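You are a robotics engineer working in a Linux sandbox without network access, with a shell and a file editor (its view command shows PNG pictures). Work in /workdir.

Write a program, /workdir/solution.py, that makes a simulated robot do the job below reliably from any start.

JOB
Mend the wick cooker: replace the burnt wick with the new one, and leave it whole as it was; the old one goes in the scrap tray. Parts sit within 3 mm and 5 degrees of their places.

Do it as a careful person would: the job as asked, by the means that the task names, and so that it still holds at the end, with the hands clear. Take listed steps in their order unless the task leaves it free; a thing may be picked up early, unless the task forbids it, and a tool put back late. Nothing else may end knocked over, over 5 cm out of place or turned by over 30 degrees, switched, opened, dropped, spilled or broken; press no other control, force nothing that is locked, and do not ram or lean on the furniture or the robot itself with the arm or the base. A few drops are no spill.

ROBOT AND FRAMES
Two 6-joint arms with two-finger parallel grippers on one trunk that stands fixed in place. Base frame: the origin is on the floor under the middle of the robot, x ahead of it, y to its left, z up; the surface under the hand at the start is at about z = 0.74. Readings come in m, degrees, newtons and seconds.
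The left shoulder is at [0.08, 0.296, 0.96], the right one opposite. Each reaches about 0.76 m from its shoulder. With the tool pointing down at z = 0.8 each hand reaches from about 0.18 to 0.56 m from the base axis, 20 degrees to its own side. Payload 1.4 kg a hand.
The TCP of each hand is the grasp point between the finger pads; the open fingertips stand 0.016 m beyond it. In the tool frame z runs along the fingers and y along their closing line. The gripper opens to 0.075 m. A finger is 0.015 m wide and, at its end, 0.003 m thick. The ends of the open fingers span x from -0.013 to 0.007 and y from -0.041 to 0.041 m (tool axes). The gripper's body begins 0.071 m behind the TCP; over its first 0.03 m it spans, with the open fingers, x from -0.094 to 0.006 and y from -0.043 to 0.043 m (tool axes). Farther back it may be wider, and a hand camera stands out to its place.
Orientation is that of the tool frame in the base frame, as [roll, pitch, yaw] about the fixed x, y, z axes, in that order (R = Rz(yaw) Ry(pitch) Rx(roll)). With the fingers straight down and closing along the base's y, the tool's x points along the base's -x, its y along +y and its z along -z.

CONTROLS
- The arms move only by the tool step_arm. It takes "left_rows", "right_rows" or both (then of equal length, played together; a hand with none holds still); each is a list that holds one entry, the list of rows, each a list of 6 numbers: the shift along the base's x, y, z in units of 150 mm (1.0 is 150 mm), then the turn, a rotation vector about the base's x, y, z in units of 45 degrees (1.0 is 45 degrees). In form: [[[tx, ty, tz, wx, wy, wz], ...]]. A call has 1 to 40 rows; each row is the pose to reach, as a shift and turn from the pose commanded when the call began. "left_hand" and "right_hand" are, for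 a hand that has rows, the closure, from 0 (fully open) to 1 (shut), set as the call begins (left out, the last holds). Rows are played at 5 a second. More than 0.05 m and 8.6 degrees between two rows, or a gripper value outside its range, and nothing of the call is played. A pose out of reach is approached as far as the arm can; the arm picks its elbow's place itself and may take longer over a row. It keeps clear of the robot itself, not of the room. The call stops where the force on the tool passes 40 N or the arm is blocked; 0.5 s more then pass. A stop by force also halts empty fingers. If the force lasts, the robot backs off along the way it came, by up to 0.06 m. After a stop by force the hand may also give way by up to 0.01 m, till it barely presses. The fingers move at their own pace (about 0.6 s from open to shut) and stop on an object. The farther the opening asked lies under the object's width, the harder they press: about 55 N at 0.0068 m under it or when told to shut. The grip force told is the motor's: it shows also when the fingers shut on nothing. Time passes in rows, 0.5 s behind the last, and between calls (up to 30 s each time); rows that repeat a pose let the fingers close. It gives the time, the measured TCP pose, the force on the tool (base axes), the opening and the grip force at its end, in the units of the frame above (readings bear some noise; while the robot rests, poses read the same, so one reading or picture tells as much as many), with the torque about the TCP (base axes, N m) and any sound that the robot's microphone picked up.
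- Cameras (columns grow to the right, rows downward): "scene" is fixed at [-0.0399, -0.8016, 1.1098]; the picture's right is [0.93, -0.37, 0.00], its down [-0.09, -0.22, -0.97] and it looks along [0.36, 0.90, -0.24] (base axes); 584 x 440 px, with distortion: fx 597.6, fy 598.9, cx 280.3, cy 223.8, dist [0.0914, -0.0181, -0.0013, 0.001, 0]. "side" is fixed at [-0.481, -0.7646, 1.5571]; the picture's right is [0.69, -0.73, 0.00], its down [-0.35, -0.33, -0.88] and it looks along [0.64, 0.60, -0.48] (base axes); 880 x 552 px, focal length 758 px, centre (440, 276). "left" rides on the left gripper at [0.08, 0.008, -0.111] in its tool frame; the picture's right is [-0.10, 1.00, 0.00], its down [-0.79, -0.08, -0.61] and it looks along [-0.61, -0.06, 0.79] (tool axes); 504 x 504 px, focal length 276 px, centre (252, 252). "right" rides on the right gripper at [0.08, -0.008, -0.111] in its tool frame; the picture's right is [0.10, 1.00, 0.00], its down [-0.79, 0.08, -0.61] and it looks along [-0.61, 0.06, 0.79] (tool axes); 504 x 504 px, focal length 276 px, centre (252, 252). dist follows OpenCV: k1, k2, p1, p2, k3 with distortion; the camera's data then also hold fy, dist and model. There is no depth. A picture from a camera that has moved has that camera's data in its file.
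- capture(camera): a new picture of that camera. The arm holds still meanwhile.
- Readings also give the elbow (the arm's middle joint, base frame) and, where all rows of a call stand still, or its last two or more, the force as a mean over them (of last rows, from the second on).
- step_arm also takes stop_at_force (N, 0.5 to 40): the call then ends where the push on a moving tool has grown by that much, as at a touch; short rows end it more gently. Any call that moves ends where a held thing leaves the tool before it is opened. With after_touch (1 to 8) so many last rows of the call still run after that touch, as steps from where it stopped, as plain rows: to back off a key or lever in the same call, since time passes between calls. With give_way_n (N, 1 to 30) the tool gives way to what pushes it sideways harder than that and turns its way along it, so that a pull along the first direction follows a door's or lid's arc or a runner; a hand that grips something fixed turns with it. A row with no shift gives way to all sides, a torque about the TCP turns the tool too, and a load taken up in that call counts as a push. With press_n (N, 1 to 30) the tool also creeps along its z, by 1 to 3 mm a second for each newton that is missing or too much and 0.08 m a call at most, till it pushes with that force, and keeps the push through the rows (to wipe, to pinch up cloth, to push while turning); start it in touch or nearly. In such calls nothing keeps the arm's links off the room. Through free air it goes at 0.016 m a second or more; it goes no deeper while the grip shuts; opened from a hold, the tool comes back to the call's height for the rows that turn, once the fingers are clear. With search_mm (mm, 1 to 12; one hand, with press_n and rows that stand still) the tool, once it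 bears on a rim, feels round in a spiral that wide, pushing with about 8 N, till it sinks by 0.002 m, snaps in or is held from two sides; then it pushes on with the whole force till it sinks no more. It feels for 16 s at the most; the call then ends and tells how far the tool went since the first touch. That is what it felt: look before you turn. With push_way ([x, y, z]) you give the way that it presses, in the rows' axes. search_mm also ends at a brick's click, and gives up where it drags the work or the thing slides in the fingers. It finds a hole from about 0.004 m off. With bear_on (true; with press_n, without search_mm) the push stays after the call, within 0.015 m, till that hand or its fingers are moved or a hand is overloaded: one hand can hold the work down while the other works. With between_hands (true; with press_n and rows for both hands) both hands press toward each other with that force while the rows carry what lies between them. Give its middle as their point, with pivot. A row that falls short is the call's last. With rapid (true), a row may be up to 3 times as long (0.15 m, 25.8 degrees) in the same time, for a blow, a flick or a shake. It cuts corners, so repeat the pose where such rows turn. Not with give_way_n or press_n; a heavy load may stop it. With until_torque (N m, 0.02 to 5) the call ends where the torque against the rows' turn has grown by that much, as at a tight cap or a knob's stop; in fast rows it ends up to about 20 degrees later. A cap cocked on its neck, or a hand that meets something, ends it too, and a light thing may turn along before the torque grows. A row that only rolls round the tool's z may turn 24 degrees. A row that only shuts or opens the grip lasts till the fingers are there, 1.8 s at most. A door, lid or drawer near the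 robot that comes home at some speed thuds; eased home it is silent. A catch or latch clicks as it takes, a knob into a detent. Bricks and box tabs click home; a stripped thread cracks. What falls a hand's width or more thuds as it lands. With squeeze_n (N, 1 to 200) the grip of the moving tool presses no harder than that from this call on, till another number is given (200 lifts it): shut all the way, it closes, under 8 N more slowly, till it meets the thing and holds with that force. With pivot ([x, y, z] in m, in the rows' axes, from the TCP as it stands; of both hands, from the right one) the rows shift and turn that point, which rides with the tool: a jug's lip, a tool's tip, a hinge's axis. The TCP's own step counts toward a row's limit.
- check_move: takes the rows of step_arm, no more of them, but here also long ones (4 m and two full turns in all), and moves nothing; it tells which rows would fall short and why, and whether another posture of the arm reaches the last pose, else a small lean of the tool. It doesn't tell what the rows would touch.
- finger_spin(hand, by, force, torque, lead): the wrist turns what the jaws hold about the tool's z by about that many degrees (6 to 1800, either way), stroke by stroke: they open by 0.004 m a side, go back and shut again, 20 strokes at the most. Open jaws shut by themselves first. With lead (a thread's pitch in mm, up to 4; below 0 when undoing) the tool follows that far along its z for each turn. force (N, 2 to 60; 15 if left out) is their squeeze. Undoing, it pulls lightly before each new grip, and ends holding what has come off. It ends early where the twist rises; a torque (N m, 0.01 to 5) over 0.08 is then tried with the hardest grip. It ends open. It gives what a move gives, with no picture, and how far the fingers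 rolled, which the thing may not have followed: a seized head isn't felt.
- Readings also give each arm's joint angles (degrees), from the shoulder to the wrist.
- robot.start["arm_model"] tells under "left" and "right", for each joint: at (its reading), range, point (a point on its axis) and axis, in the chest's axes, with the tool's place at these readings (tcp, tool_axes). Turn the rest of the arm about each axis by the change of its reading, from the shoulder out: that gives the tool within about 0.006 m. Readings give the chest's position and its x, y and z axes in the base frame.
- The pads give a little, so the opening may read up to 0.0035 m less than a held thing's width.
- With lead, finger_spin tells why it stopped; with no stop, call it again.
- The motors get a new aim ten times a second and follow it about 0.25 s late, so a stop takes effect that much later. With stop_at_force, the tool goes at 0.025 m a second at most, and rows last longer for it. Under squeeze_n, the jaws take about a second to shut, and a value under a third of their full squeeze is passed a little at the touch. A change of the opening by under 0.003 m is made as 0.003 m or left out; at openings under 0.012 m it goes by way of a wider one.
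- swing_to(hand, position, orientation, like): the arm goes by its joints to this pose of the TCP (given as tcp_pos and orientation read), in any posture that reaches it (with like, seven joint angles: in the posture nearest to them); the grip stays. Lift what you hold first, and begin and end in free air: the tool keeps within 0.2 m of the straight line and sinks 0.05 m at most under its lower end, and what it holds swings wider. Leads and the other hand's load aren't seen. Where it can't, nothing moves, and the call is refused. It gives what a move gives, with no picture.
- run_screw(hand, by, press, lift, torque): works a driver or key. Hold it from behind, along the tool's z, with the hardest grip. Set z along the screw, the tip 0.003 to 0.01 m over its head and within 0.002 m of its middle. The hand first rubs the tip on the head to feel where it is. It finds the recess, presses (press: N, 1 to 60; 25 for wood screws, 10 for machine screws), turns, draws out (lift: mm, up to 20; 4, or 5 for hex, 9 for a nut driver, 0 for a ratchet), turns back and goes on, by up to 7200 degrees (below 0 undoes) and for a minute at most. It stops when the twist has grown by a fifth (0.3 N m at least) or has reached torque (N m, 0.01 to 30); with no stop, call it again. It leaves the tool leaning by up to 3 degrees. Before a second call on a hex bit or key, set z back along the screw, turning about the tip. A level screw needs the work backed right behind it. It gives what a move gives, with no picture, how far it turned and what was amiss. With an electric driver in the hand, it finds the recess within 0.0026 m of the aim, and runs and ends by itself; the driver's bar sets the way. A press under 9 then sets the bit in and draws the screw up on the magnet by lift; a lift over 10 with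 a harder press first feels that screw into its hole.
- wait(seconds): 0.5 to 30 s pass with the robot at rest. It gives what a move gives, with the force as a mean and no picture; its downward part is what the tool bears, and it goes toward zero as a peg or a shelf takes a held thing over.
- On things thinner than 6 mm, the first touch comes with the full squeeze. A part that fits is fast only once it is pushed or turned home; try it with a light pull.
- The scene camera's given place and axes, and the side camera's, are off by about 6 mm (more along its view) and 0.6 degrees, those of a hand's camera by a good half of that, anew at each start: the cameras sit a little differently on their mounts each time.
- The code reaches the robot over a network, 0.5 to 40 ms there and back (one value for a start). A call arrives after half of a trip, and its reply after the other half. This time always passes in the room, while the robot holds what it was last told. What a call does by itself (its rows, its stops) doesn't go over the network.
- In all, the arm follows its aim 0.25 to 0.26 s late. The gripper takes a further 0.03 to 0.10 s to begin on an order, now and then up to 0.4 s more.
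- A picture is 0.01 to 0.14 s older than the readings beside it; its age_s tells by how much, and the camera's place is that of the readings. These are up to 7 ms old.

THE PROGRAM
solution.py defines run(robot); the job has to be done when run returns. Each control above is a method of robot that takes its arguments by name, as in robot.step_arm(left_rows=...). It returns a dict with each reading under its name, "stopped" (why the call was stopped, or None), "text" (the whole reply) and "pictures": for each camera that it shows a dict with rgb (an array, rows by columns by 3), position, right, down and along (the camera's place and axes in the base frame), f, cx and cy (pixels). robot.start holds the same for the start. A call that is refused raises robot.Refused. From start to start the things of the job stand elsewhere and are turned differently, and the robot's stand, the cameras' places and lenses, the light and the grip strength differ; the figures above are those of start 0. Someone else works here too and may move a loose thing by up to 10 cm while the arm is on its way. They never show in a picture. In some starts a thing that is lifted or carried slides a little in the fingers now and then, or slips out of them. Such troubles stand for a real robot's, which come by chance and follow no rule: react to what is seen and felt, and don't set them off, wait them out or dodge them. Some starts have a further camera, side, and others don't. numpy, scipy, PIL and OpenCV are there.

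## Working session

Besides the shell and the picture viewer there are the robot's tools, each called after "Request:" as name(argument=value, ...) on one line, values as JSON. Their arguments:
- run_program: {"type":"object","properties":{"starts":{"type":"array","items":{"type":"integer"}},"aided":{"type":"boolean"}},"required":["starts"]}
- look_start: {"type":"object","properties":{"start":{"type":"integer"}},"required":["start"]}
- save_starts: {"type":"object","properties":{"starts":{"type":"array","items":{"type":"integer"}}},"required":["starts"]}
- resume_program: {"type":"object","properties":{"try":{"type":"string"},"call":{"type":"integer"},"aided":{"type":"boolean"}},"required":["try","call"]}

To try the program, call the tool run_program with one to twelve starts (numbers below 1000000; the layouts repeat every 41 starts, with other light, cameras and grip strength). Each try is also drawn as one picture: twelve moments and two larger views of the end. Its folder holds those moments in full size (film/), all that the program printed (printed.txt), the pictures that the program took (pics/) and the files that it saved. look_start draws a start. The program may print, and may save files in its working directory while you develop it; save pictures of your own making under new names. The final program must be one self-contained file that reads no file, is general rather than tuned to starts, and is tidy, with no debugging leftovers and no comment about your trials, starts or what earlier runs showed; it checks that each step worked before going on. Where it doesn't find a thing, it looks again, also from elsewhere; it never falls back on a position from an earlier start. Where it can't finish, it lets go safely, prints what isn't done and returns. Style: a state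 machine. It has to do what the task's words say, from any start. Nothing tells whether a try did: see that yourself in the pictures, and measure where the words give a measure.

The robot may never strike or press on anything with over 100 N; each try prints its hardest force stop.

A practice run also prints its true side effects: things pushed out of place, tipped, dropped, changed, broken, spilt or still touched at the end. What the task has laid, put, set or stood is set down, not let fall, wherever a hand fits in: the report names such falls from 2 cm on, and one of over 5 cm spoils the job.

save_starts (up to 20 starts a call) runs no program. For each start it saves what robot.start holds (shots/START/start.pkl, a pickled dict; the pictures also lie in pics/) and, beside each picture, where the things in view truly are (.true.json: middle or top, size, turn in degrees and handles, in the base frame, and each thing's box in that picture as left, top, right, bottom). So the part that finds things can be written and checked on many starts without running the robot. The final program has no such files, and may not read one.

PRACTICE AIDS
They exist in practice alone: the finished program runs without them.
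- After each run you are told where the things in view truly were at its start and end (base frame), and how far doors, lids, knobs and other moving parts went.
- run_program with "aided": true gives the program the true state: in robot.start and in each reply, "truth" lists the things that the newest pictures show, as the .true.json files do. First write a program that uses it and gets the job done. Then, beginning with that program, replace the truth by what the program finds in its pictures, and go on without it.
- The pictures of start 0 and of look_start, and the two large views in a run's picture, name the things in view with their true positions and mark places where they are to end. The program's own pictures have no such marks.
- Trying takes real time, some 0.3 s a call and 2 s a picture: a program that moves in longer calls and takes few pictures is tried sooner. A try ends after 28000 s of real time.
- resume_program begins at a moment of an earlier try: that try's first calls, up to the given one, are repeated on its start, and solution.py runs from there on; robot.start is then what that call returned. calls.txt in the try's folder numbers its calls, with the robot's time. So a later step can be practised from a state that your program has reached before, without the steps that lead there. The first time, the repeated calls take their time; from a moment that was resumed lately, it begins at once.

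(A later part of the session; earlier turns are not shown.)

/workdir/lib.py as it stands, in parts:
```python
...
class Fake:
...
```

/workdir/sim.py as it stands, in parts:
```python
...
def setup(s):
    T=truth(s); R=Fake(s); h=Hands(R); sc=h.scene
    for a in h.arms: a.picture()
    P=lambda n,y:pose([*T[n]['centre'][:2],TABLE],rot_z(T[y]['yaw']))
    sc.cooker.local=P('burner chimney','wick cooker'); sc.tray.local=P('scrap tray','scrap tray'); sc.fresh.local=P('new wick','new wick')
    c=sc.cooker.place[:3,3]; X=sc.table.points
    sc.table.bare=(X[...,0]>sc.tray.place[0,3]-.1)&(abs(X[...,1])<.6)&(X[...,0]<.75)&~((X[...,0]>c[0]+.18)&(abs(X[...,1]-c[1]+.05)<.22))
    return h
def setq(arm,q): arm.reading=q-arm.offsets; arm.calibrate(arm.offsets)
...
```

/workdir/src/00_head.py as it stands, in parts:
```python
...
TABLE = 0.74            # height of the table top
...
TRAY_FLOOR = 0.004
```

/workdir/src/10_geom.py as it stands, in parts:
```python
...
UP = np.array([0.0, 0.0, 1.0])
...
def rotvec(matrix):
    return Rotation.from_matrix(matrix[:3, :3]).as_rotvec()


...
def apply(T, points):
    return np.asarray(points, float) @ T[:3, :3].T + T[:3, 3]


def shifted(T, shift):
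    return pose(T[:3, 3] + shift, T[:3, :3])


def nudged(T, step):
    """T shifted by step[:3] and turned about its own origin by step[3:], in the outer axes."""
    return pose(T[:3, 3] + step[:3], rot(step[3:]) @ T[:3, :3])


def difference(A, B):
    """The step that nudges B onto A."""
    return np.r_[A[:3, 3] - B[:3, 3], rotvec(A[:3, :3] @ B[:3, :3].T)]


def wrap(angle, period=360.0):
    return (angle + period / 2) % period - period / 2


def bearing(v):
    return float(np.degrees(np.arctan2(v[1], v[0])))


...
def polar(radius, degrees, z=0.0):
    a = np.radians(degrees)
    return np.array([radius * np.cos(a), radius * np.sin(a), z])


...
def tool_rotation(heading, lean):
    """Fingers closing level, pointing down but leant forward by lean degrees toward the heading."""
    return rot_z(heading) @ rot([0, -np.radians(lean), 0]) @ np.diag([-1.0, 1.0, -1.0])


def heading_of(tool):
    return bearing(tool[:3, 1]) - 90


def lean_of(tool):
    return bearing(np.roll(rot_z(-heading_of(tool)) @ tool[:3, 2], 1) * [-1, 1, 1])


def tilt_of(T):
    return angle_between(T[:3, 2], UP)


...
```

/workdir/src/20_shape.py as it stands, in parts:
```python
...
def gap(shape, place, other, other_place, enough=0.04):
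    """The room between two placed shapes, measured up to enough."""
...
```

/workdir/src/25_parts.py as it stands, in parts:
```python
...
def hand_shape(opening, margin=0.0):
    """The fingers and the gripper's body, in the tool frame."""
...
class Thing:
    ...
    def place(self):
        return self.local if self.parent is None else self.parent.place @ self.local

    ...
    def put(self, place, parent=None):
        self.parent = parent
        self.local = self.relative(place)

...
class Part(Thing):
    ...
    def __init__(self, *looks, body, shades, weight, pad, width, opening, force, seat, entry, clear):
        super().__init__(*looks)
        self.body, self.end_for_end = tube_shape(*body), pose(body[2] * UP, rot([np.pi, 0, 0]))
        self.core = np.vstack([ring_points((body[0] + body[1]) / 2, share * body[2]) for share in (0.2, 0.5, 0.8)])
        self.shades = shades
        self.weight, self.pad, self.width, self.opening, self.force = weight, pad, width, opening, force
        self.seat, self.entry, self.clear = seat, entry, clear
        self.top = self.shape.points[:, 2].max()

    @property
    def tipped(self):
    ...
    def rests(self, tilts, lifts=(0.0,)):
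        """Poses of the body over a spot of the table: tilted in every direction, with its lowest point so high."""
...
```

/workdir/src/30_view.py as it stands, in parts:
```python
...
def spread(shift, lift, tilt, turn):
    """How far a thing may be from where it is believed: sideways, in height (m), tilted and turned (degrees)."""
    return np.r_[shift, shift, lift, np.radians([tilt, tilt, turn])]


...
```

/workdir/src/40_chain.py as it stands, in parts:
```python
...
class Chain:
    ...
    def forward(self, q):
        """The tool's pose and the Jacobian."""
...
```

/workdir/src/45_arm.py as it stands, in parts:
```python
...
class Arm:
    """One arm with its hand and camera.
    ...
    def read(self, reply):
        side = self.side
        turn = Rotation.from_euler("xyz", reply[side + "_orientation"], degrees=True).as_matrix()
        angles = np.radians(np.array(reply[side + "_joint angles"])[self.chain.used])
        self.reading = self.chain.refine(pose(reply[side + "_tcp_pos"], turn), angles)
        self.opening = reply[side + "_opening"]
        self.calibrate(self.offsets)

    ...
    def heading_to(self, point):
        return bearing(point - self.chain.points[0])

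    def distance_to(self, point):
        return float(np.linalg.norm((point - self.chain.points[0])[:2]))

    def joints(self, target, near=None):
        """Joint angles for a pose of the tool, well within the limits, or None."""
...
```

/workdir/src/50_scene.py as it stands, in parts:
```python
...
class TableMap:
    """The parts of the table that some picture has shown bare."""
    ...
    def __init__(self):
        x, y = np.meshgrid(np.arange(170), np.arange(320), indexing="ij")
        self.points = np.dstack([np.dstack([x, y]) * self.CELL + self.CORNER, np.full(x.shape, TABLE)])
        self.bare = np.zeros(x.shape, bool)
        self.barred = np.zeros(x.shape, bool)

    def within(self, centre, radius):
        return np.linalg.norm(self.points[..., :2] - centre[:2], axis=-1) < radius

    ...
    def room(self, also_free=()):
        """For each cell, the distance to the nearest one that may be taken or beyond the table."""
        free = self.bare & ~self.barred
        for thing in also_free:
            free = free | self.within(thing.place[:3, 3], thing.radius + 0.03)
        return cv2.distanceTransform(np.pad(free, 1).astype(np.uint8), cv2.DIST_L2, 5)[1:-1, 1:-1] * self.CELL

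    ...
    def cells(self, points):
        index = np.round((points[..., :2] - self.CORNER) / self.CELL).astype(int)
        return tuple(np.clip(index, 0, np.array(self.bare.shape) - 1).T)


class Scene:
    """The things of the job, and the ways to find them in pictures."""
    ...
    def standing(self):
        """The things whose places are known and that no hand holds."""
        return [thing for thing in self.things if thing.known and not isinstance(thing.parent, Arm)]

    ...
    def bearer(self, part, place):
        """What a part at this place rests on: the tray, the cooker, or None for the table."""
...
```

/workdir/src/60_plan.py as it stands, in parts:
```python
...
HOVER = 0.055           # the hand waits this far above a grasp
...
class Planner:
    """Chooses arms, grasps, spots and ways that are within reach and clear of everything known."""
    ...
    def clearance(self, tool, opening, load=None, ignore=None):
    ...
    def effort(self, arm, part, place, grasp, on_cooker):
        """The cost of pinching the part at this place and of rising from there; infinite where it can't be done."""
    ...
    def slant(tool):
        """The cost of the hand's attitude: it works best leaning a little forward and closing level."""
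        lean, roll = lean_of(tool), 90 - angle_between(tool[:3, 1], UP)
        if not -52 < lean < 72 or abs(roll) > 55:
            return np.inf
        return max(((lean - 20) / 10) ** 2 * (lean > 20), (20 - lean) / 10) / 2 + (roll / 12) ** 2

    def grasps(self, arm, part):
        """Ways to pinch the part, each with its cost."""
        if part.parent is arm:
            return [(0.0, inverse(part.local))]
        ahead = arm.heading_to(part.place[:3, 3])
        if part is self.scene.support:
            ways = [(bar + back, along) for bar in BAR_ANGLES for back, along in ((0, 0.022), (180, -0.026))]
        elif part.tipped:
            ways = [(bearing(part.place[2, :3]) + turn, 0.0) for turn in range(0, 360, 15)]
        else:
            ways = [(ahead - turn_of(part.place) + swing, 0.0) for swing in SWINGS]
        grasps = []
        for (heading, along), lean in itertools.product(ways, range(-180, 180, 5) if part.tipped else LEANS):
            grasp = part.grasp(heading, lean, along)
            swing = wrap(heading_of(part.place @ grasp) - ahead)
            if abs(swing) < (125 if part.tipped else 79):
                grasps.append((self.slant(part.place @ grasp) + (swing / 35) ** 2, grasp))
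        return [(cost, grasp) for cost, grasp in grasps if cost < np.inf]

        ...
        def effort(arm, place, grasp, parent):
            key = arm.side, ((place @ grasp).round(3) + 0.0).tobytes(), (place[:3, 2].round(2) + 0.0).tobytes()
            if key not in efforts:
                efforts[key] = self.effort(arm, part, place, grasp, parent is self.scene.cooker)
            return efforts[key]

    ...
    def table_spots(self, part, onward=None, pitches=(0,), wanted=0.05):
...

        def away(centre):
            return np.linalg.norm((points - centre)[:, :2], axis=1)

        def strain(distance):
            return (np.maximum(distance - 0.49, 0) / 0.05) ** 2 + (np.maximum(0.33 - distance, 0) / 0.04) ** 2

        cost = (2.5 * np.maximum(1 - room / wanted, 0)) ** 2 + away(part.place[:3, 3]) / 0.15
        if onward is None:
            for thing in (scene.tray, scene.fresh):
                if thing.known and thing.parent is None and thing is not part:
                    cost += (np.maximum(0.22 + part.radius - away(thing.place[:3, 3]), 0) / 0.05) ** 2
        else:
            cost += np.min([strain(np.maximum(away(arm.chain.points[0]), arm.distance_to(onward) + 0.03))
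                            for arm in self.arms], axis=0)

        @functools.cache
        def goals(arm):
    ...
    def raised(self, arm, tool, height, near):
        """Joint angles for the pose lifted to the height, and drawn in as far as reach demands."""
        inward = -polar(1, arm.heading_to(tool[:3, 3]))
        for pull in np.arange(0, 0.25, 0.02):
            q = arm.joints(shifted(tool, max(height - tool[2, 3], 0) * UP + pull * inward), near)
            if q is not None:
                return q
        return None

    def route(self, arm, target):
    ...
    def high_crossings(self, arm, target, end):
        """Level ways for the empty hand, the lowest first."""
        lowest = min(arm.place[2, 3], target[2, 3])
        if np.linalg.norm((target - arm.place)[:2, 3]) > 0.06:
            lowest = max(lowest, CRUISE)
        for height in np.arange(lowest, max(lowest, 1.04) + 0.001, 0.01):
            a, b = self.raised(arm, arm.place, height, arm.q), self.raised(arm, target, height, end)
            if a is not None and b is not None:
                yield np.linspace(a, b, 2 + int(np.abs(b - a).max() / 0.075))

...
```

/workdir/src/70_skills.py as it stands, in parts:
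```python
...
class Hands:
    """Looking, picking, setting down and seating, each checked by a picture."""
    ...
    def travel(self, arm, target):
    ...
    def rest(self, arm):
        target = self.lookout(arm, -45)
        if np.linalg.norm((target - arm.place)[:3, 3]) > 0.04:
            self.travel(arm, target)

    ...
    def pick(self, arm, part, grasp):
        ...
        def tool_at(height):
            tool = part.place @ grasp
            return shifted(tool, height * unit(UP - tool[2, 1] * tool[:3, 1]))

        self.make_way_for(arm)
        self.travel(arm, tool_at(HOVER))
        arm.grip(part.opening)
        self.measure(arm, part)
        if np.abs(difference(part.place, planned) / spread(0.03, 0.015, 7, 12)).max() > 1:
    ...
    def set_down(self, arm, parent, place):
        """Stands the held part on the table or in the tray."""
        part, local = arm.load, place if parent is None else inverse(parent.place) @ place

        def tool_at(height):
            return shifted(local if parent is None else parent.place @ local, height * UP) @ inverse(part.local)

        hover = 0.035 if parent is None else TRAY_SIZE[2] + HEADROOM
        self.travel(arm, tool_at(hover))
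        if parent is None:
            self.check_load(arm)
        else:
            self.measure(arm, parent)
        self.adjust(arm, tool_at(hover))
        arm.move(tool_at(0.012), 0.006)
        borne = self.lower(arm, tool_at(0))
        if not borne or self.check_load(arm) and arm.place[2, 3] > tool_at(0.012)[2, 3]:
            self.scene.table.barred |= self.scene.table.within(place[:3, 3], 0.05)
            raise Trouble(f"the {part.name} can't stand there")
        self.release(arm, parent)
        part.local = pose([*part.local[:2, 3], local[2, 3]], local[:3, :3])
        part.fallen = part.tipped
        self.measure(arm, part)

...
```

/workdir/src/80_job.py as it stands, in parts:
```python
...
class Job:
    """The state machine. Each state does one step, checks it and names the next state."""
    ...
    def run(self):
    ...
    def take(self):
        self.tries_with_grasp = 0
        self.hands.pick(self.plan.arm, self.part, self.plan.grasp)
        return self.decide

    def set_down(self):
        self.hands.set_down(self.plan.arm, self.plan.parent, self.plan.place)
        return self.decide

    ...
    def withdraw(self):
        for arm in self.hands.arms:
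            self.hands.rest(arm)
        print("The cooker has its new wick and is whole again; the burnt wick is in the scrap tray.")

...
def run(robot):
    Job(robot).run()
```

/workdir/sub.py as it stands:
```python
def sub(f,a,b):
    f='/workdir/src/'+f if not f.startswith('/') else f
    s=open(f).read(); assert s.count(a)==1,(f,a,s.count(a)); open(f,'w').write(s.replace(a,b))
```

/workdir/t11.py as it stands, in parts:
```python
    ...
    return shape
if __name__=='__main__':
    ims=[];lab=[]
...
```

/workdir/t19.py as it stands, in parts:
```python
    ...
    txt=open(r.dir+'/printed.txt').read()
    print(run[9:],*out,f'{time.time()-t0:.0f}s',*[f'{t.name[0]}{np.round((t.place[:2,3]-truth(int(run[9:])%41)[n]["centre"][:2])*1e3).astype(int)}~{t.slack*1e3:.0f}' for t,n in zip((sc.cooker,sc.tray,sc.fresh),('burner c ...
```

Request:
run_program(starts=[246,250,251,252,254,260])

```text
start 246: the program ran to its end; ended at 0 s after 1 calls; force stops 0; side effects: none; picture: runs/015_start246/film.png
truly, at the start (base frame, m): wick cooker middle [0.351, 0.197, 0.816], turned -120.0 degrees; new wick middle [0.327, 0.008, 0.765], turned -27.0 degrees; burner chimney middle [0.358, 0.193, 0.844], turned -120.0 degrees; pan support middle [0.358, 0.192, 0.897], turned -120.0 degrees; burnt wick middle [0.358, 0.193, 0.82], turned -120.0 degrees; stove scrap top [0.25, -0.13, 0.744], turned -90.0 degrees; scrap tray middle [0.25, -0.13, 0.754], turned -90.0 degrees; cooker leaflet middle [0.627, 0.169, 0.873], turned -94.0 degrees
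truly, at the end (base frame, m): wick cooker middle [0.351, 0.197, 0.816], turned -120.0 degrees; new wick middle [0.327, 0.008, 0.765], turned -27.0 degrees; burner chimney middle [0.358, 0.193, 0.844], turned -120.0 degrees; pan support middle [0.358, 0.192, 0.897], turned -120.0 degrees; burnt wick middle [0.358, 0.193, 0.82], turned -120.0 degrees; stove scrap top [0.25, -0.13, 0.744], turned -90.0 degrees; scrap tray middle [0.25, -0.13, 0.754], turned -90.0 degrees; cooker leaflet middle [0.627, 0.169, 0.873], turned -94.0 degrees
~~~~~~~~^^^^^
  File "solution.py", line 1674, in rest
    self.travel(arm, target)
    ~~~~~~~~~~~^^^^^^^^^^^^^
  File "solution.py", line 1648, in travel
    legs = self.planner.route(arm, target)
  File "solution.py", line 1562, in route
    if all(leg and all(map(safe, leg)) for leg in legs):
       ~~~^^^^^^^^^^^^^^^^^^^^^^^^^^^^^^^^^^^^^^^^^^^^^
  File "solution.py", line 1562, in <genexpr>
    if all(leg and all(map(safe, leg)) for leg in legs):
           ^^^^^^^^^^^^^^^^^^^^^^^^^^^
ValueError: The truth value of an array with more than one element is ambiguous. Use a.any() or a.all()

calls 1 looks 1 robot s 0 real s 1 cpu 1

start 250: the program ran to its end; ended at 0 s after 1 calls; force stops 0; side effects: none; picture: runs/015_start250/film.png
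truly, at the start (base frame, m): wick cooker middle [0.434, 0.181, 0.816], turned -71.0 degrees; new wick middle [0.487, -0.067, 0.765], turned -176.0 degrees; burner chimney middle [0.441, 0.183, 0.844], turned -71.0 degrees; pan support middle [0.441, 0.184, 0.897], turned -71.0 degrees; burnt wick middle [0.441, 0.183, 0.82], turned -71.0 degrees; stove scrap top [0.3, -0.18, 0.744], turned -90.0 degrees; scrap tray middle [0.3, -0.18, 0.754], turned -90.0 degrees
truly, at the end (base frame, m): wick cooker middle [0.434, 0.181, 0.816], turned -71.0 degrees; new wick middle [0.487, -0.067, 0.765], turned -176.0 degrees; burner chimney middle [0.441, 0.183, 0.844], turned -71.0 degrees; pan support middle [0.441, 0.184, 0.897], turned -71.0 degrees; burnt wick middle [0.441, 0.183, 0.82], turned -71.0 degrees; stove scrap top [0.3, -0.18, 0.744], turned -90.0 degrees; scrap tray middle [0.3, -0.18, 0.754], turned -90.0 degrees
~~~~~~~~^^^^^
  File "solution.py", line 1674, in rest
    self.travel(arm, target)
    ~~~~~~~~~~~^^^^^^^^^^^^^
  File "solution.py", line 1648, in travel
    legs = self.planner.route(arm, target)
  File "solution.py", line 1562, in route
    if all(leg and all(map(safe, leg)) for leg in legs):
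       ~~~^^^^^^^^^^^^^^^^^^^^^^^^^^^^^^^^^^^^^^^^^^^^^
  File "solution.py", line 1562, in <genexpr>
    if all(leg and all(map(safe, leg)) for leg in legs):
           ^^^^^^^^^^^^^^^^^^^^^^^^^^^
ValueError: The truth value of an array with more than one element is ambiguous. Use a.any() or a.all()

calls 1 looks 1 robot s 0 real s 1 cpu 1

start 251: the program ran to its end; ended at 0 s after 1 calls; force stops 0; side effects: none; picture: runs/015_start251/film.png
truly, at the start (base frame, m): wick cooker middle [0.472, 0.242, 0.816], turned -132.0 degrees; new wick middle [0.393, 0.034, 0.765], turned 122.0 degrees; burner chimney middle [0.478, 0.237, 0.844], turned -132.0 degrees; pan support middle [0.479, 0.236, 0.897], turned -132.0 degrees; burnt wick middle [0.478, 0.237, 0.82], turned -132.0 degrees; stove scrap top [0.4, -0.13, 0.744], turned -90.0 degrees; scrap tray middle [0.4, -0.13, 0.754], turned -90.0 degrees
truly, at the end (base frame, m): wick cooker middle [0.472, 0.242, 0.816], turned -132.0 degrees; new wick middle [0.393, 0.034, 0.765], turned 122.0 degrees; burner chimney middle [0.478, 0.237, 0.844], turned -132.0 degrees; pan support middle [0.479, 0.236, 0.897], turned -132.0 degrees; burnt wick middle [0.478, 0.237, 0.82], turned -132.0 degrees; stove scrap top [0.4, -0.13, 0.744], turned -90.0 degrees; scrap tray middle [0.4, -0.13, 0.754], turned -90.0 degrees
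~~~~~~~~^^^^^
  File "solution.py", line 1674, in rest
    self.travel(arm, target)
    ~~~~~~~~~~~^^^^^^^^^^^^^
  File "solution.py", line 1648, in travel
    legs = self.planner.route(arm, target)
  File "solution.py", line 1562, in route
    if all(leg and all(map(safe, leg)) for leg in legs):
       ~~~^^^^^^^^^^^^^^^^^^^^^^^^^^^^^^^^^^^^^^^^^^^^^
  File "solution.py", line 1562, in <genexpr>
    if all(leg and all(map(safe, leg)) for leg in legs):
           ^^^^^^^^^^^^^^^^^^^^^^^^^^^
ValueError: The truth value of an array with more than one element is ambiguous. Use a.any() or a.all()

calls 1 looks 1 robot s 0 real s 1 cpu 1

start 252: the program ran to its end; ended at 0 s after 3 calls; force stops 0; side effects: none; picture: runs/015_start252/film.png
truly, at the start (base frame, m): wick cooker middle [0.441, 0.12, 0.816], turned -79.0 degrees; new wick middle [0.414, -0.037, 0.765], turned -89.0 degrees; burner chimney middle [0.448, 0.121, 0.844], turned -79.0 degrees; pan support middle [0.449, 0.122, 0.897], turned -79.0 degrees; burnt wick middle [0.448, 0.121, 0.82], turned -79.0 degrees; stove scrap top [0.35, -0.18, 0.744], turned -90.0 degrees; scrap tray middle [0.35, -0.18, 0.754], turned -90.0 degrees
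truly, at the end (base frame, m): wick cooker middle [0.441, 0.12, 0.816], turned -79.0 degrees; new wick middle [0.414, -0.037, 0.765], turned -89.0 degrees; burner chimney middle [0.448, 0.121, 0.844], turned -79.0 degrees; pan support middle [0.449, 0.122, 0.897], turned -79.0 degrees; burnt wick middle [0.448, 0.121, 0.82], turned -79.0 degrees; stove scrap top [0.35, -0.18, 0.744], turned -90.0 degrees; scrap tray middle [0.35, -0.18, 0.754], turned -90.0 degrees
~~~~~~~~^^^^^
  File "solution.py", line 1674, in rest
    self.travel(arm, target)
    ~~~~~~~~~~~^^^^^^^^^^^^^
  File "solution.py", line 1648, in travel
    legs = self.planner.route(arm, target)
  File "solution.py", line 1562, in route
    if all(leg and all(map(safe, leg)) for leg in legs):
       ~~~^^^^^^^^^^^^^^^^^^^^^^^^^^^^^^^^^^^^^^^^^^^^^
  File "solution.py", line 1562, in <genexpr>
    if all(leg and all(map(safe, leg)) for leg in legs):
           ^^^^^^^^^^^^^^^^^^^^^^^^^^^
ValueError: The truth value of an array with more than one element is ambiguous. Use a.any() or a.all()

calls 3 looks 3 robot s 0 real s 5 cpu 1

start 254: the program ran to its end; ended at 0 s after 3 calls; force stops 0; side effects: none; picture: runs/015_start254/film.png
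truly, at the start (base frame, m): wick cooker middle [0.389, 0.145, 0.816], turned -45.0 degrees; new wick middle [0.497, -0.065, 0.765], turned -139.0 degrees; burner chimney middle [0.394, 0.15, 0.844], turned -45.0 degrees; pan support middle [0.395, 0.15, 0.897], turned -45.0 degrees; burnt wick middle [0.394, 0.15, 0.82], turned -45.0 degrees; stove scrap top [0.35, -0.13, 0.744], turned -90.0 degrees; scrap tray middle [0.35, -0.13, 0.754], turned -90.0 degrees
truly, at the end (base frame, m): wick cooker middle [0.389, 0.145, 0.816], turned -45.0 degrees; new wick middle [0.497, -0.065, 0.765], turned -139.0 degrees; burner chimney middle [0.394, 0.15, 0.844], turned -45.0 degrees; pan support middle [0.395, 0.15, 0.897], turned -45.0 degrees; burnt wick middle [0.394, 0.15, 0.82], turned -45.0 degrees; stove scrap top [0.35, -0.13, 0.744], turned -90.0 degrees; scrap tray middle [0.35, -0.13, 0.754], turned -90.0 degrees
~~~~~~~~^^^^^
  File "solution.py", line 1674, in rest
    self.travel(arm, target)
    ~~~~~~~~~~~^^^^^^^^^^^^^
  File "solution.py", line 1648, in travel
    legs = self.planner.route(arm, target)
  File "solution.py", line 1562, in route
    if all(leg and all(map(safe, leg)) for leg in legs):
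       ~~~^^^^^^^^^^^^^^^^^^^^^^^^^^^^^^^^^^^^^^^^^^^^^
  File "solution.py", line 1562, in <genexpr>
    if all(leg and all(map(safe, leg)) for leg in legs):
           ^^^^^^^^^^^^^^^^^^^^^^^^^^^
ValueError: The truth value of an array with more than one element is ambiguous. Use a.any() or a.all()

calls 3 looks 3 robot s 0 real s 3 cpu 1

start 260: the program ran to its end; ended at 0 s after 1 calls; force stops 0; side effects: none; picture: runs/015_start260/film.png
truly, at the start (base frame, m): wick cooker middle [0.392, 0.158, 0.816], turned -104.0 degrees; new wick middle [0.331, -0.025, 0.765], turned -21.0 degrees; burner chimney middle [0.399, 0.156, 0.844], turned -104.0 degrees; pan support middle [0.4, 0.156, 0.897], turned -104.0 degrees; burnt wick middle [0.399, 0.156, 0.82], turned -104.0 degrees; stove scrap top [0.25, -0.23, 0.744], turned -90.0 degrees; scrap tray middle [0.25, -0.23, 0.754], turned -90.0 degrees; cooker leaflet middle [0.669, -0.019, 0.873], turned -93.0 degrees
truly, at the end (base frame, m): wick cooker middle [0.392, 0.158, 0.816], turned -104.0 degrees; new wick middle [0.331, -0.025, 0.765], turned -21.0 degrees; burner chimney middle [0.399, 0.156, 0.844], turned -104.0 degrees; pan support middle [0.4, 0.156, 0.897], turned -104.0 degrees; burnt wick middle [0.399, 0.156, 0.82], turned -104.0 degrees; stove scrap top [0.25, -0.23, 0.744], turned -90.0 degrees; scrap tray middle [0.25, -0.23, 0.754], turned -90.0 degrees; cooker leaflet middle [0.669, -0.019, 0.873], turned -93.0 degrees
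~~~~~~~~^^^^^
  File "solution.py", line 1674, in rest
    self.travel(arm, target)
    ~~~~~~~~~~~^^^^^^^^^^^^^
  File "solution.py", line 1648, in travel
    legs = self.planner.route(arm, target)
  File "solution.py", line 1562, in route
    if all(leg and all(map(safe, leg)) for leg in legs):
       ~~~^^^^^^^^^^^^^^^^^^^^^^^^^^^^^^^^^^^^^^^^^^^^^
  File "solution.py", line 1562, in <genexpr>
    if all(leg and all(map(safe, leg)) for leg in legs):
           ^^^^^^^^^^^^^^^^^^^^^^^^^^^
ValueError: The truth value of an array with more than one element is ambiguous. Use a.any() or a.all()

calls 1 looks 1 robot s 0 real s 1 cpu 1
```

```bash
cd /workdir && python3 - <<'EOF'
from sub import sub
sub('60_plan.py','yield np.linspace(a, b, 2 + int(np.abs(b - a).max() / 0.075))','yield list(np.linspace(a, b, 2 + int(np.abs(b - a).max() / 0.075)))')
EOF
cat > dry.py <<'EOF'
# offline dry run of the state machine: ideal arms and eyes. dry.py seed0 seed1 [mode]
from sim import *
import io,contextlib
LOG=[]
def follow(a,path):
    for q in path:
        if a.load:
            P=a.chain.forward(q)[0]@a.load.local; sc=SC[0]; b=sc.bearer(a.load,P)
            low=apply(P,a.load.shape.cloud)[:,2].min()-TABLE
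            floor=TRAY_FLOOR if b is sc.tray else a.load.seat if b is sc.cooker and np.linalg.norm((P-sc.cooker.place)[:2,3])<.004 else 0
            if low<floor-.0005 and low<apply(a.load.place,a.load.shape.cloud)[:,2].min()-TABLE: return
        setq(a,q)
Arm.follow=follow
Arm.pulse=lambda a,ch:follow(a,[a.q+ch])
def grip(a,o,force=200,rows=5): a.opening=o if o>0 else (a.load or JOB[0].part).width
Arm.grip=grip
Scene.look=lambda s,a:None
Scene.refit=lambda s,v,f:True
Scene.refit_load=lambda s,v:True
TableMap.add=lambda *a:None
def search(h,t):
    t.put(t.last_seen,h.scene.bearer(t,t.last_seen))
Hands.search=search
op=Planner.plan
def plan(pl,part,home,**k):
    t=time.time(); p=op(pl,part,home,**k)
    if p is None: LOG.append(f'{part.name[:3]}:NONE')
    else:
        T=(part.place if part.parent is not p.arm else p.place)@p.grasp
        LOG.append(f"{part.name[:3]}{'<' if part.parent is not p.arm else '>'}{p.arm.side[0]}"+(f"{getattr(p.parent,'name','tab')[:3]}" if part.parent is p.arm else '')+(f"(l{lean_of(T):.0f},t{tilt_of(p.place):.0f},c{p.cost:.0f})" if part.fallen or part.tipped or p.cost>6 else '')+('' if time.time()-t<15 else f'[{time.time()-t:.0f}s]'))
    return p
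Planner.plan=plan
SC=[None];JOB=[None]
def job(s):
    h=setup(s); R=Fake(s); R.Refused=KeyError; j=Job(R); j.hands,j.scene,j.planner=h,h.scene,h.planner
    SC[0]=h.scene; JOB[0]=j; j.prepare=j.decide; j.restart=j.decide
    for a in h.arms: h.rest(a)
    return j
def go(j):
    out=io.StringIO()
    with contextlib.redirect_stdout(out): j.run()
    return [l[:70] for l in out.getvalue().splitlines() if not l.startswith('The cooker has')]
if __name__=='__main__':
  for seed in range(int(sys.argv[1]),int(sys.argv[2])):
    LOG.clear(); t0=time.time(); j=job(seed%41); sc=j.scene; rng=np.random.default_rng(seed); what=''
    if len(sys.argv)>3:
        name=sys.argv[3]; part=getattr(sc,name); seq=[sc.support,sc.chimney,sc.burnt]
        for p in seq[:min(3,[*seq,sc.fresh].index(part))]:
            pl=op(j.planner,p,sc.tray if p is sc.burnt else None); p.put(pl.place,pl.parent)
        tilt=float(sys.argv[4]); part.parent,part.local=None,None
        for _ in range(1000):
            r=part.rests([tilt]); r=r[rng.integers(len(r))]
            spot=sc.cooker.place[:3,3]+polar(rng.uniform(.1,.25),rng.uniform(0,360)); P=shifted(r,spot)
            if sc.table.bare[sc.table.cells(spot)] and sc.table.room()[sc.table.cells(spot)]>.03 and all(gap(part.shape,P,o.shape,o.place)>.002 for o in sc.standing()) and sc.bearer(part,P) is None: break
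        part.put(P,None); part.fallen=True; LOG.clear()
        what=f'at{np.round(spot[:2]*1e3).astype(int)} axis{wrap(bearing(P[:3,2])-min(j.hands.arms,key=lambda a:a.distance_to(spot)).heading_to(spot)):.0f} gap{min(gap(part.shape,P,o.shape,o.place) for o in sc.standing() if o is not part)*1e3:.0f}'
    msg=go(j); ok=all(map(sc.is_home,sc.parts))
    print(seed,'OK' if ok else 'FAIL',f'{time.time()-t0:.0f}s',what,' '.join([l for l in LOG if '(' in l or 'NONE' in l][:8]),len(LOG),dict(collections.Counter(msg)) or '',flush=True)
EOF
python3 dry.py 0 21 > /tmp/a.txt 2>&1 & python3 dry.py 21 41 > /tmp/b.txt 2>&1; wait; cat /tmp/a.txt /tmp/b.txt | cut -c1-250
```

```text
0 OK 3s   12 
1 OK 3s   12 
2 OK 7s  pan<l(l35,t0,c24) pan>ltab(l35,t0,c21) 12 
3 OK 4s   12 
4 OK 3s   12 
5 OK 3s   12 
6 OK 3s   12 
7 OK 6s   12 
8 OK 4s   12 
9 OK 6s   14 
10 OK 4s   12 
11 OK 7s  pan<l(l35,t0,c23) pan>ltab(l35,t0,c20) 12 
12 OK 5s   12 
13 OK 3s   12 
14 OK 4s   12 
15 OK 3s   12 
16 OK 5s   14 
17 OK 3s   12 
18 OK 4s   12 
19 OK 3s   12 
20 OK 3s   12 
21 OK 4s   12 
22 OK 4s   12 
23 OK 5s   14 
24 OK 5s   14 
25 OK 4s   12 
26 OK 4s   14 
27 OK 6s   14 
28 OK 4s   12 
29 OK 5s   14 
30 OK 5s   14 
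31 OK 4s   12 
32 OK 4s   12 
33 OK 4s   14 
34 OK 4s   12 
35 OK 4s   12 
36 OK 4s   12 
37 OK 4s   12 
38 OK 3s   12 
39 OK 6s   12 
40 OK 3s   12 
```

```bash
cd /workdir && (timeout 500 python3 dry.py 100 120 fresh 90 > /tmp/a.txt 2>&1 & timeout 500 python3 dry.py 120 140 chimney 90 > /tmp/b.txt 2>&1; wait); cat /tmp/a.txt /tmp/b.txt | cut -c1-290
```

```text
100 FAIL 24s at[384  92] axis123 gap9 new:NONE new:NONE new:NONE new:NONE new:NONE 5 {'reconsider: there is no way to move the new wick': 4, "Not done: the pan support isn't in its place; the chimney isn't in its": 1}
101 OK 12s at[455 118] axis40 gap31 new<r(l26,t90,c10) new>rtab(l25,t90,c7) new<r(l-36,t0,c18) new>rtab(l-35,t90,c9) new<r(l-40,t0,c13) new>rtab(l50,t0,c5) 14 
102 OK 11s at[445  91] axis88 gap40 new<r(l25,t90,c7) new>rtab(l25,t90,c7) new<r(l-41,t0,c16) new>rtab(l50,t0,c5) 12 
103 OK 13s at[ 595 -107] axis-5 gap40 new<r(l25,t90,c8) new>rtab(l25,t90,c7) new<r(l-36,t0,c18) new>rtab(l-35,t90,c9) new<r(l-35,t0,c15) new>rtab(l-35,t90,c8) new<r(l-40,t0,c13) new>rtab(l50,t0,c5) 14 
104 OK 5s at[418 204] axis165 gap18 new<l(l50,t0,c12) new>ltab(l-40,t0,c7) 8 
105 OK 10s at[338 170] axis25 gap40 new<l(l20,t90,c9) new>ltab(l20,t90,c9) new<r(l20,t90,c8) new>rtab(l20,t90,c8) new<l(l45,t0,c13) new>ltab(l-45,t0,c10) 12 
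106 FAIL 15s at[653 158] axis-32 gap18 new:NONE new:NONE new:NONE new:NONE new:NONE 5 {'reconsider: there is no way to move the new wick': 4, "Not done: the pan support isn't in its place; the chimney isn't in its": 1}
107 OK 5s at[486 -44] axis-106 gap4 new<r(l45,t0,c18) new>rtab(l-45,t0,c11) 8 
108 OK 10s at[461 345] axis-156 gap5 new<l(l20,t90,c11) new>ltab(l20,t90,c10) new<l(l20,t90,c14) new>ltab(l20,t90,c9) new<l(l-45,t0,c16) new>ltab(l45,t0,c4) 12 
109 OK 11s at[359  -6] axis30 gap40 new<r(l20,t90,c9) new>rtab(l20,t90,c8) new<r(l-41,t0,c17) new>rtab(l50,t0,c5) 12 
110 OK 11s at[308 -40] axis74 gap30 new<l(l20,t90,c10) new>ltab(l20,t90,c10) new<l(l-45,t0,c19) new>ltab(l45,t0,c6) 10 
111 OK 12s at[508 -35] axis-76 gap40 new<l(l25,t90,c10) new>ltab(l25,t90,c9) new<r(l20,t90,c8) new>rtab(l20,t90,c8) new<r(l-41,t0,c17) new>rtab(l50,t0,c5) 14 
112 OK 13s at[573 -43] axis-57 gap40 new<r(l21,t90,c12) new>rtab(l20,t90,c7) new<r(l-36,t0,c18) new>rtab(l-35,t90,c9) new<r(l-45,t0,c12) new>rtab(l45,t0,c3) 14 
113 OK 7s at[538  54] axis-108 gap40 new<l(l-40,t0,c19) new>ltab(l50,t0,c5) 8 
114 OK 12s at[215  20] axis-134 gap40 new<l(l-20,t90,c16) new>ltab(l-20,t90,c12) new<r(l0,t90,c10) new>rtab(l0,t90,c8) new<r(l-45,t0,c15) new>rtab(l45,t0,c4) 12 
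115 OK 8s at[340 232] axis-16 gap3 new<l(l21,t90,c12) new>ltab(l20,t90,c10) new<l(l-45,t0,c12) new>ltab(l45,t0,c3) 10 
116 OK 17s at[286  64] axis-14 gap17 new<l(l21,t90,c13) new>ltab(l20,t90,c10) new<r(l20,t90,c9) new>rtab(l20,t90,c8) new<r(l-36,t0,c17) new>rtab(l-35,t90,c9) new<r(l-40,t0,c13) new>rtab(l50,t0,c5) 14 
117 FAIL 17s at[313 128] axis-101 gap22 new<r(l45,t0,c13) new>rtab(l-45,t0,c10) 14 {'take: the right hand has no clear way': 11, "Not done: the pan support isn't in its place; the chimney isn't in its": 1}
118 FAIL 39s at[257 345] axis32 gap3 new<l(l-35,t0,c12) new<l(l-35,t0,c12) new<l(l-35,t0,c12) new<l(l-35,t0,c12) new<l(l-35,t0,c12) new<l(l-35,t0,c12) new<l(l-35,t0,c12) new<l(l-35,t0,c12) 13 {'take: the left hand has no clear way': 12, "Not done: the pan support isn't in its place; the ch
119 OK 12s at[552 -52] axis33 gap40 new<r(l25,t90,c9) new>rtab(l25,t90,c7) new<r(l-36,t0,c18) new>rtab(l-35,t90,c9) new<r(l-40,t0,c13) new>rtab(l50,t0,c5) 12 
120 FAIL 22s at[197 313] axis20 gap29 chi<l(l-35,t0,c12) chi<l(l-35,t0,c12) chi<l(l-35,t0,c12) chi<l(l-35,t0,c12) chi<l(l-35,t0,c12) chi<l(l-35,t0,c12) chi<l(l-35,t0,c12) chi<l(l-35,t0,c12) 13 {'take: the left hand has no clear way': 12, "Not done: the pan support isn't in its place; the c
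121 FAIL 29s at[ 273 -134] axis91 gap40 chi:NONE chi:NONE chi:NONE chi:NONE chi:NONE 5 {'reconsider: there is no way to move the chimney': 4, "Not done: the pan support isn't in its place; the chimney isn't in its": 1}
122 FAIL 24s at[321 267] axis84 gap36 chi<l(l-50,t0,c14) chi<l(l-50,t0,c14) chi<l(l-50,t0,c14) chi<l(l-50,t0,c14) chi<l(l-50,t0,c14) chi<l(l-50,t0,c14) chi<l(l-50,t0,c14) chi<l(l-50,t0,c14) 13 {'take: the left hand has no clear way': 12, "Not done: the pan support isn't in its place; the c
123 FAIL 18s at[190  24] axis-25 gap21 chi<r(l46,t0,c20) chi>rtab(l-45,t0,c11) 15 {'take: the right hand has no clear way': 12, "Not done: the pan support isn't in its place; the chimney isn't in its": 1}
124 FAIL 20s at[342  90] axis-143 gap40 chi:NONE chi:NONE chi:NONE chi:NONE chi:NONE 5 {'reconsider: there is no way to move the chimney': 4, "Not done: the pan support isn't in its place; the chimney isn't in its": 1}
125 OK 8s at[379 459] axis38 gap35 chi<l(l-21,t0,c18) chi>ltab(l70,t0,c13) 10 
126 OK 11s at[595 267] axis-61 gap11 chi<l(l6,t90,c20) chi>ltab(l5,t90,c10) chi<l(l-40,t0,c14) chi>ltab(l50,t0,c5) chi<l(l25,t0,c9) 17 {'fit: the left hand has no clear way': 3}
127 FAIL 18s at[575 224] axis124 gap5 chi<l(l45,t0,c18) chi>ltab(l-45,t0,c12) 15 {'take: the left hand has no clear way': 12, "Not done: the pan support isn't in its place; the chimney isn't in its": 1}
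128 FAIL 25s at[619 314] axis140 gap16 chi:NONE chi:NONE chi:NONE chi:NONE chi:NONE 5 {'reconsider: there is no way to move the chimney': 4, "Not done: the pan support isn't in its place; the chimney isn't in its": 1}
129 OK 9s at[ 486 -110] axis15 gap22 chi<l(l6,t90,c26) chi>ltab(l5,t90,c13) chi<l(l-45,t0,c13) chi>ltab(l45,t0,c3) 12 
130 FAIL 30s at[481 -44] axis33 gap12 chi:NONE chi:NONE chi:NONE chi:NONE chi:NONE 5 {'reconsider: there is no way to move the chimney': 4, "Not done: the pan support isn't in its place; the chimney isn't in its": 1}
131 FAIL 26s at[537  17] axis-72 gap5 chi:NONE chi:NONE chi:NONE chi:NONE chi:NONE 5 {'reconsider: there is no way to move the chimney': 4, "Not done: the pan support isn't in its place; the chimney isn't in its": 1}
132 FAIL 27s at[515 -34] axis175 gap19 chi<l(l40,t0,c16) chi>ltab(l-50,t0,c12) 15 {'take: the left hand has no clear way': 12, "Not done: the pan support isn't in its place; the chimney isn't in its": 1}
133 OK 5s at[358 270] axis96 gap23 chi<l(l-40,t0,c20) chi>ltab(l50,t0,c7) 10 
134 OK 11s at[408 498] axis-133 gap40 chi<l(l41,t90,c15) chi>ltab(l40,t90,c9) chi<l(l-50,t0,c15) chi>ltab(l40,t0,c2) chi<l(l20,t0,c8) 12 
135 FAIL 26s at[229  12] axis-133 gap40 chi:NONE chi:NONE chi:NONE chi:NONE chi:NONE 5 {'reconsider: there is no way to move the chimney': 4, "Not done: the pan support isn't in its place; the chimney isn't in its": 1}
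136 OK 8s at[535  91] axis-28 gap20 chi<r(l-45,t0,c34) chi>rtab(l55,t0,c9) chi<l(l30,t0,c15) chi<l(l20,t0,c12) chi>lcoo(l20,t0,c12) 14 
137 FAIL 30s at[209 195] axis-106 gap29 chi:NONE chi:NONE chi:NONE chi:NONE chi:NONE 5 {'reconsider: there is no way to move the chimney': 4, "Not done: the pan support isn't in its place; the chimney isn't in its": 1}
138 FAIL 26s at[280 228] axis160 gap40 chi:NONE chi:NONE chi:NONE chi:NONE chi:NONE 5 {'reconsider: there is no way to move the chimney': 4, "Not done: the pan support isn't in its place; the chimney isn't in its": 1}
139 OK 5s at[573 322] axis62 gap40 chi<l(l-27,t0,c33) chi>ltab(l70,t0,c13) 12 
```

```bash
cd /workdir && python3 - <<'EOF'
import re
s=open('dry.py').read()
a=s.index("if __name__=='__main__':")
s=s[:a]+'''def case(seed,name=None,tilt=90):
    LOG.clear(); j=job(seed%41); sc=j.scene; rng=np.random.default_rng(seed); what=''
    if name:
        part=getattr(sc,name); seq=[sc.support,sc.chimney,sc.burnt]
        for p in seq[:min(3,[*seq,sc.fresh].index(part))]:
            pl=op(j.planner,p,sc.tray if p is sc.burnt else None); p.put(pl.place,pl.parent)
        part.parent,part.local=None,None
        for _ in range(1000):
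            r=part.rests([float(tilt)]); r=r[rng.integers(len(r))]
            spot=sc.cooker.place[:3,3]+polar(rng.uniform(.1,.25),rng.uniform(0,360)); P=shifted(r,spot)
            if sc.table.bare[sc.table.cells(spot)] and sc.table.room()[sc.table.cells(spot)]>.03 and all(gap(part.shape,P,o.shape,o.place)>.002 for o in sc.standing()) and sc.bearer(part,P) is None: break
        part.put(P,None); part.fallen=True; LOG.clear()
        what=f'at{np.round(spot[:2]*1e3).astype(int)} axis{wrap(bearing(P[:3,2])-min(j.hands.arms,key=lambda a:a.distance_to(spot)).heading_to(spot)):.0f} gap{min(gap(part.shape,P,o.shape,o.place) for o in sc.standing() if o is not part)*1e3:.0f}'
    return j,what
if __name__=='__main__':
  for seed in eval(sys.argv[1]):
    t0=time.time(); j,what=case(seed,*sys.argv[2:]); sc=j.scene
    msg=go(j); ok=all(map(sc.is_home,sc.parts))
    print(seed,'OK' if ok else 'FAIL',f'{time.time()-t0:.0f}s',what,' '.join([l for l,_ in itertools.groupby(LOG) if '(' in l or 'NONE' in l][:8]),len(LOG),dict(collections.Counter(m[:42] for m in msg if 'Not done' not in m)) or '',flush=True)
'''
open('dry.py','w').write(s)
EOF
cat > /tmp/d.py <<'EOF'
import sys; sys.path.insert(0,'/workdir')
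from dry import *
for seed in (121,124,128,130,131,135,137,138):
    j,what=case(seed,'chimney'); pl=j.planner; part=j.scene.chimney; why=collections.Counter()
    for arm in j.hands.arms:
        for c,g in pl.grasps(arm,part):
            tool=part.place@g
            if gap(hand_shape(part.opening),tool,part.shape,part.place)<0: continue
            if any(gap(hand_shape(part.opening),shifted(tool,z*UP),part.shape,part.place)<0 for z in (.01,.03,.055)): why['rise']+=1; continue
            low=arm.joints(tool) if arm.distance_to(tool[:3,3])<.7 else None
            if low is None: why['reach']+=1; continue
            if arm.joints(shifted(tool,HOVER*UP),low) is None: why['hover']+=1; continue
            if pl.clearance(tool,part.opening,ignore=part)<.003: why['room']+=1; continue
            why['ok' if pl.effort(arm,part,part.place,g,False)<np.inf else 'other']+=1
    print(seed,what,dict(why))
print(np.degrees(arm.chain.limits).round())
EOF
python3 /tmp/d.py
```

```text
121 at[ 273 -134] axis91 gap40 {'room': 91, 'other': 2, 'reach': 70, 'hover': 5}
124 at[342  90] axis-143 gap40 {'room': 74, 'reach': 15, 'hover': 1}
128 at[619 314] axis140 gap16 {'ok': 10, 'room': 31, 'hover': 1, 'reach': 126}
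130 at[481 -44] axis33 gap12 {'hover': 8, 'reach': 139, 'room': 54}
131 at[537  17] axis-72 gap5 {'reach': 116, 'hover': 1, 'room': 51}
135 at[229  12] axis-133 gap40 {'room': 57, 'reach': 109, 'hover': 2}
137 at[209 195] axis-106 gap29 {'reach': 49, 'room': 115, 'hover': 4}
138 at[280 228] axis160 gap40 {'reach': 154, 'room': 14}
[[-148.  173.]
 [ -88.  118.]
 [   2.  175.]
 [ -88.   88.]
 [   2.  178.]
 [-118.  118.]]
```

```bash
cd /workdir && cat > /tmp/e7.py <<'EOF'
import sys; sys.path.insert(0,'/workdir')
from sub import sub
f='60_plan.py'
sub(f,'''        """Joint angles for the pose lifted to the height, and drawn in as far as reach demands."""
        inward = -polar(1, arm.heading_to(tool[:3, 3]))
        for pull in np.arange(0, 0.25, 0.02):
            q = arm.joints(shifted(tool, max(height - tool[2, 3], 0) * UP + pull * inward), near)
            if q is not None:
                return q
        return None
''','''        """Joint angles for the pose lifted to the height; drawn in or, if empty, righted as far as reach demands."""
        inward = -polar(1, arm.heading_to(tool[:3, 3]))
        righting = rotvec(tool_rotation(heading_of(tool), np.clip(lean_of(tool), 10, 50)) @ tool[:3, :3].T)
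        shares = (0,) if arm.load or np.linalg.norm(righting) < 0.1 else (0, 0.5, 1)
        for pull, share in itertools.product(np.arange(0, 0.25, 0.02), shares):
            q = arm.joints(nudged(tool, np.r_[max(height - tool[2, 3], 0) * UP + pull * inward, share * righting]), near)
            if q is not None:
                return q
        return None
''')
sub(f,'''            swing = wrap(heading_of(part.place @ grasp) - ahead)
            if abs(swing) < (125 if part.tipped else 79):
                grasps.append((self.slant(part.place @ grasp) + (swing / 35) ** 2, grasp))
''','''            tool = part.place @ grasp
            swing = wrap(heading_of(tool) - ahead)
            if abs(swing) < (125 if part.tipped else 79):
                failures = sum(np.abs(difference(tool, failed) / spread(0.015, 0.015, 12, 15)).max() < 1
                               for failed in part.failed_grasps)
                grasps.append((self.slant(tool) + (swing / 35) ** 2 + 2 * failures ** 3, grasp))
''')
f='25_parts.py'
sub(f,'''        self.top = self.shape.points[:, 2].max()
''','''        self.top = self.shape.points[:, 2].max()
        self.failed_grasps = []
''')
f='80_job.py'
sub(f,'''        self.hands.pick(self.plan.arm, self.part, self.plan.grasp)
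''','''        self.part.failed_grasps.append(self.part.place @ self.plan.grasp)
        self.hands.pick(self.plan.arm, self.part, self.plan.grasp)
        self.part.failed_grasps.clear()
''')
f='70_skills.py'
sub(f,'''        self.travel(arm, tool_at(hover))
        if parent is None:
''','''        barred = self.scene.table.barred
        self.scene.table.barred = barred | self.scene.table.within(place[:3, 3], 0.05)
        self.travel(arm, tool_at(hover))
        if parent is None:
''')
EOF
sed -i '/^f=.70_skills/,$d' /tmp/e7.py; python3 /tmp/e7.py; (timeout 550 python3 dry.py "100,106,117,118" fresh 90 > /tmp/a.txt 2>&1 & timeout 550 python3 dry.py "120,122,123,126,127,128,132" chimney 90 > /tmp/b.txt 2>&1; wait); cat /tmp/a.txt /tmp/b.txt | cut -c1-290
```

```text
100 FAIL 22s at[384  92] axis123 gap9 new:NONE 5 {'reconsider: there is no way to move the ne': 4}
106 FAIL 14s at[653 158] axis-32 gap18 new:NONE 5 {'reconsider: there is no way to move the ne': 4}
117 OK 5s at[313 128] axis-101 gap22 new<r(l45,t0,c13) new>rtab(l-45,t0,c10) 8 
118 OK 7s at[257 345] axis32 gap3 new<l(l-35,t0,c12) new>ltab(l-35,t90,c11) new<l(l-45,t0,c12) new>ltab(l45,t0,c3) 10 
120 OK 3s at[197 313] axis20 gap29 chi<l(l-35,t0,c12) chi>ltab(l55,t0,c9) 10 
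122 OK 4s at[321 267] axis84 gap36 chi<l(l-50,t0,c14) chi>ltab(l40,t0,c4) 10 
123 OK 7s at[190  24] axis-25 gap21 chi<r(l46,t0,c20) chi>rtab(l-45,t0,c11) chi<l(l20,t0,c13) chi>lcoo(l20,t0,c12) 12 
126 OK 11s at[595 267] axis-61 gap11 chi<l(l6,t90,c20) chi>ltab(l5,t90,c10) chi<l(l-40,t0,c14) chi>ltab(l50,t0,c5) chi<l(l25,t0,c9) 17 {'fit: the left hand has no clear way': 3}
127 OK 5s at[575 224] axis124 gap5 chi<l(l45,t0,c18) chi>ltab(l-45,t0,c12) 10 
128 FAIL 22s at[619 314] axis140 gap16 chi:NONE 5 {'reconsider: there is no way to move the ch': 4}
132 OK 7s at[515 -34] axis175 gap19 chi<l(l40,t0,c16) chi>ltab(l-50,t0,c12) 12 
```

```bash
cd /workdir && cat > /tmp/e8.py <<'EOF'
import sys; sys.path.insert(0,'/workdir')
from sub import sub
f='60_plan.py'
sub(f,'''        if onward is None:
            for thing in (scene.tray, scene.fresh):''','''        for spot in part.failed_spots:
            cost += 4 * (away(spot) < 0.06)
        if onward is None:
            for thing in (scene.tray, scene.fresh):''')
f='25_parts.py'
sub(f,'''        self.failed_grasps = []
''','''        self.failed_grasps, self.failed_spots = [], []
''')
f='80_job.py'
sub(f,'''        self.hands.set_down(self.plan.arm, self.plan.parent, self.plan.place)
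''','''        self.part.failed_spots.append(self.plan.place[:3, 3])
        self.hands.set_down(self.plan.arm, self.plan.parent, self.plan.place)
        self.part.failed_spots.pop()
''')
f='70_skills.py'
sub(f,'''            self.scene.table.barred |= self.scene.table.within(place[:3, 3], 0.05)
''','')
f='50_scene.py'
sub(f,'''        self.barred = np.zeros(x.shape, bool)
''','')
sub(f,'''self.bare & ~self.barred''','self.bare')
EOF
python3 /tmp/e8.py; python3 dry.py "0,9,2"; ./mk.sh
```

```text
0 OK 3s   12 
9 OK 6s   14 
2 OK 6s  pan<l(l35,t0,c24) pan>ltab(l35,t0,c21) 12 
2126 solution.py
```

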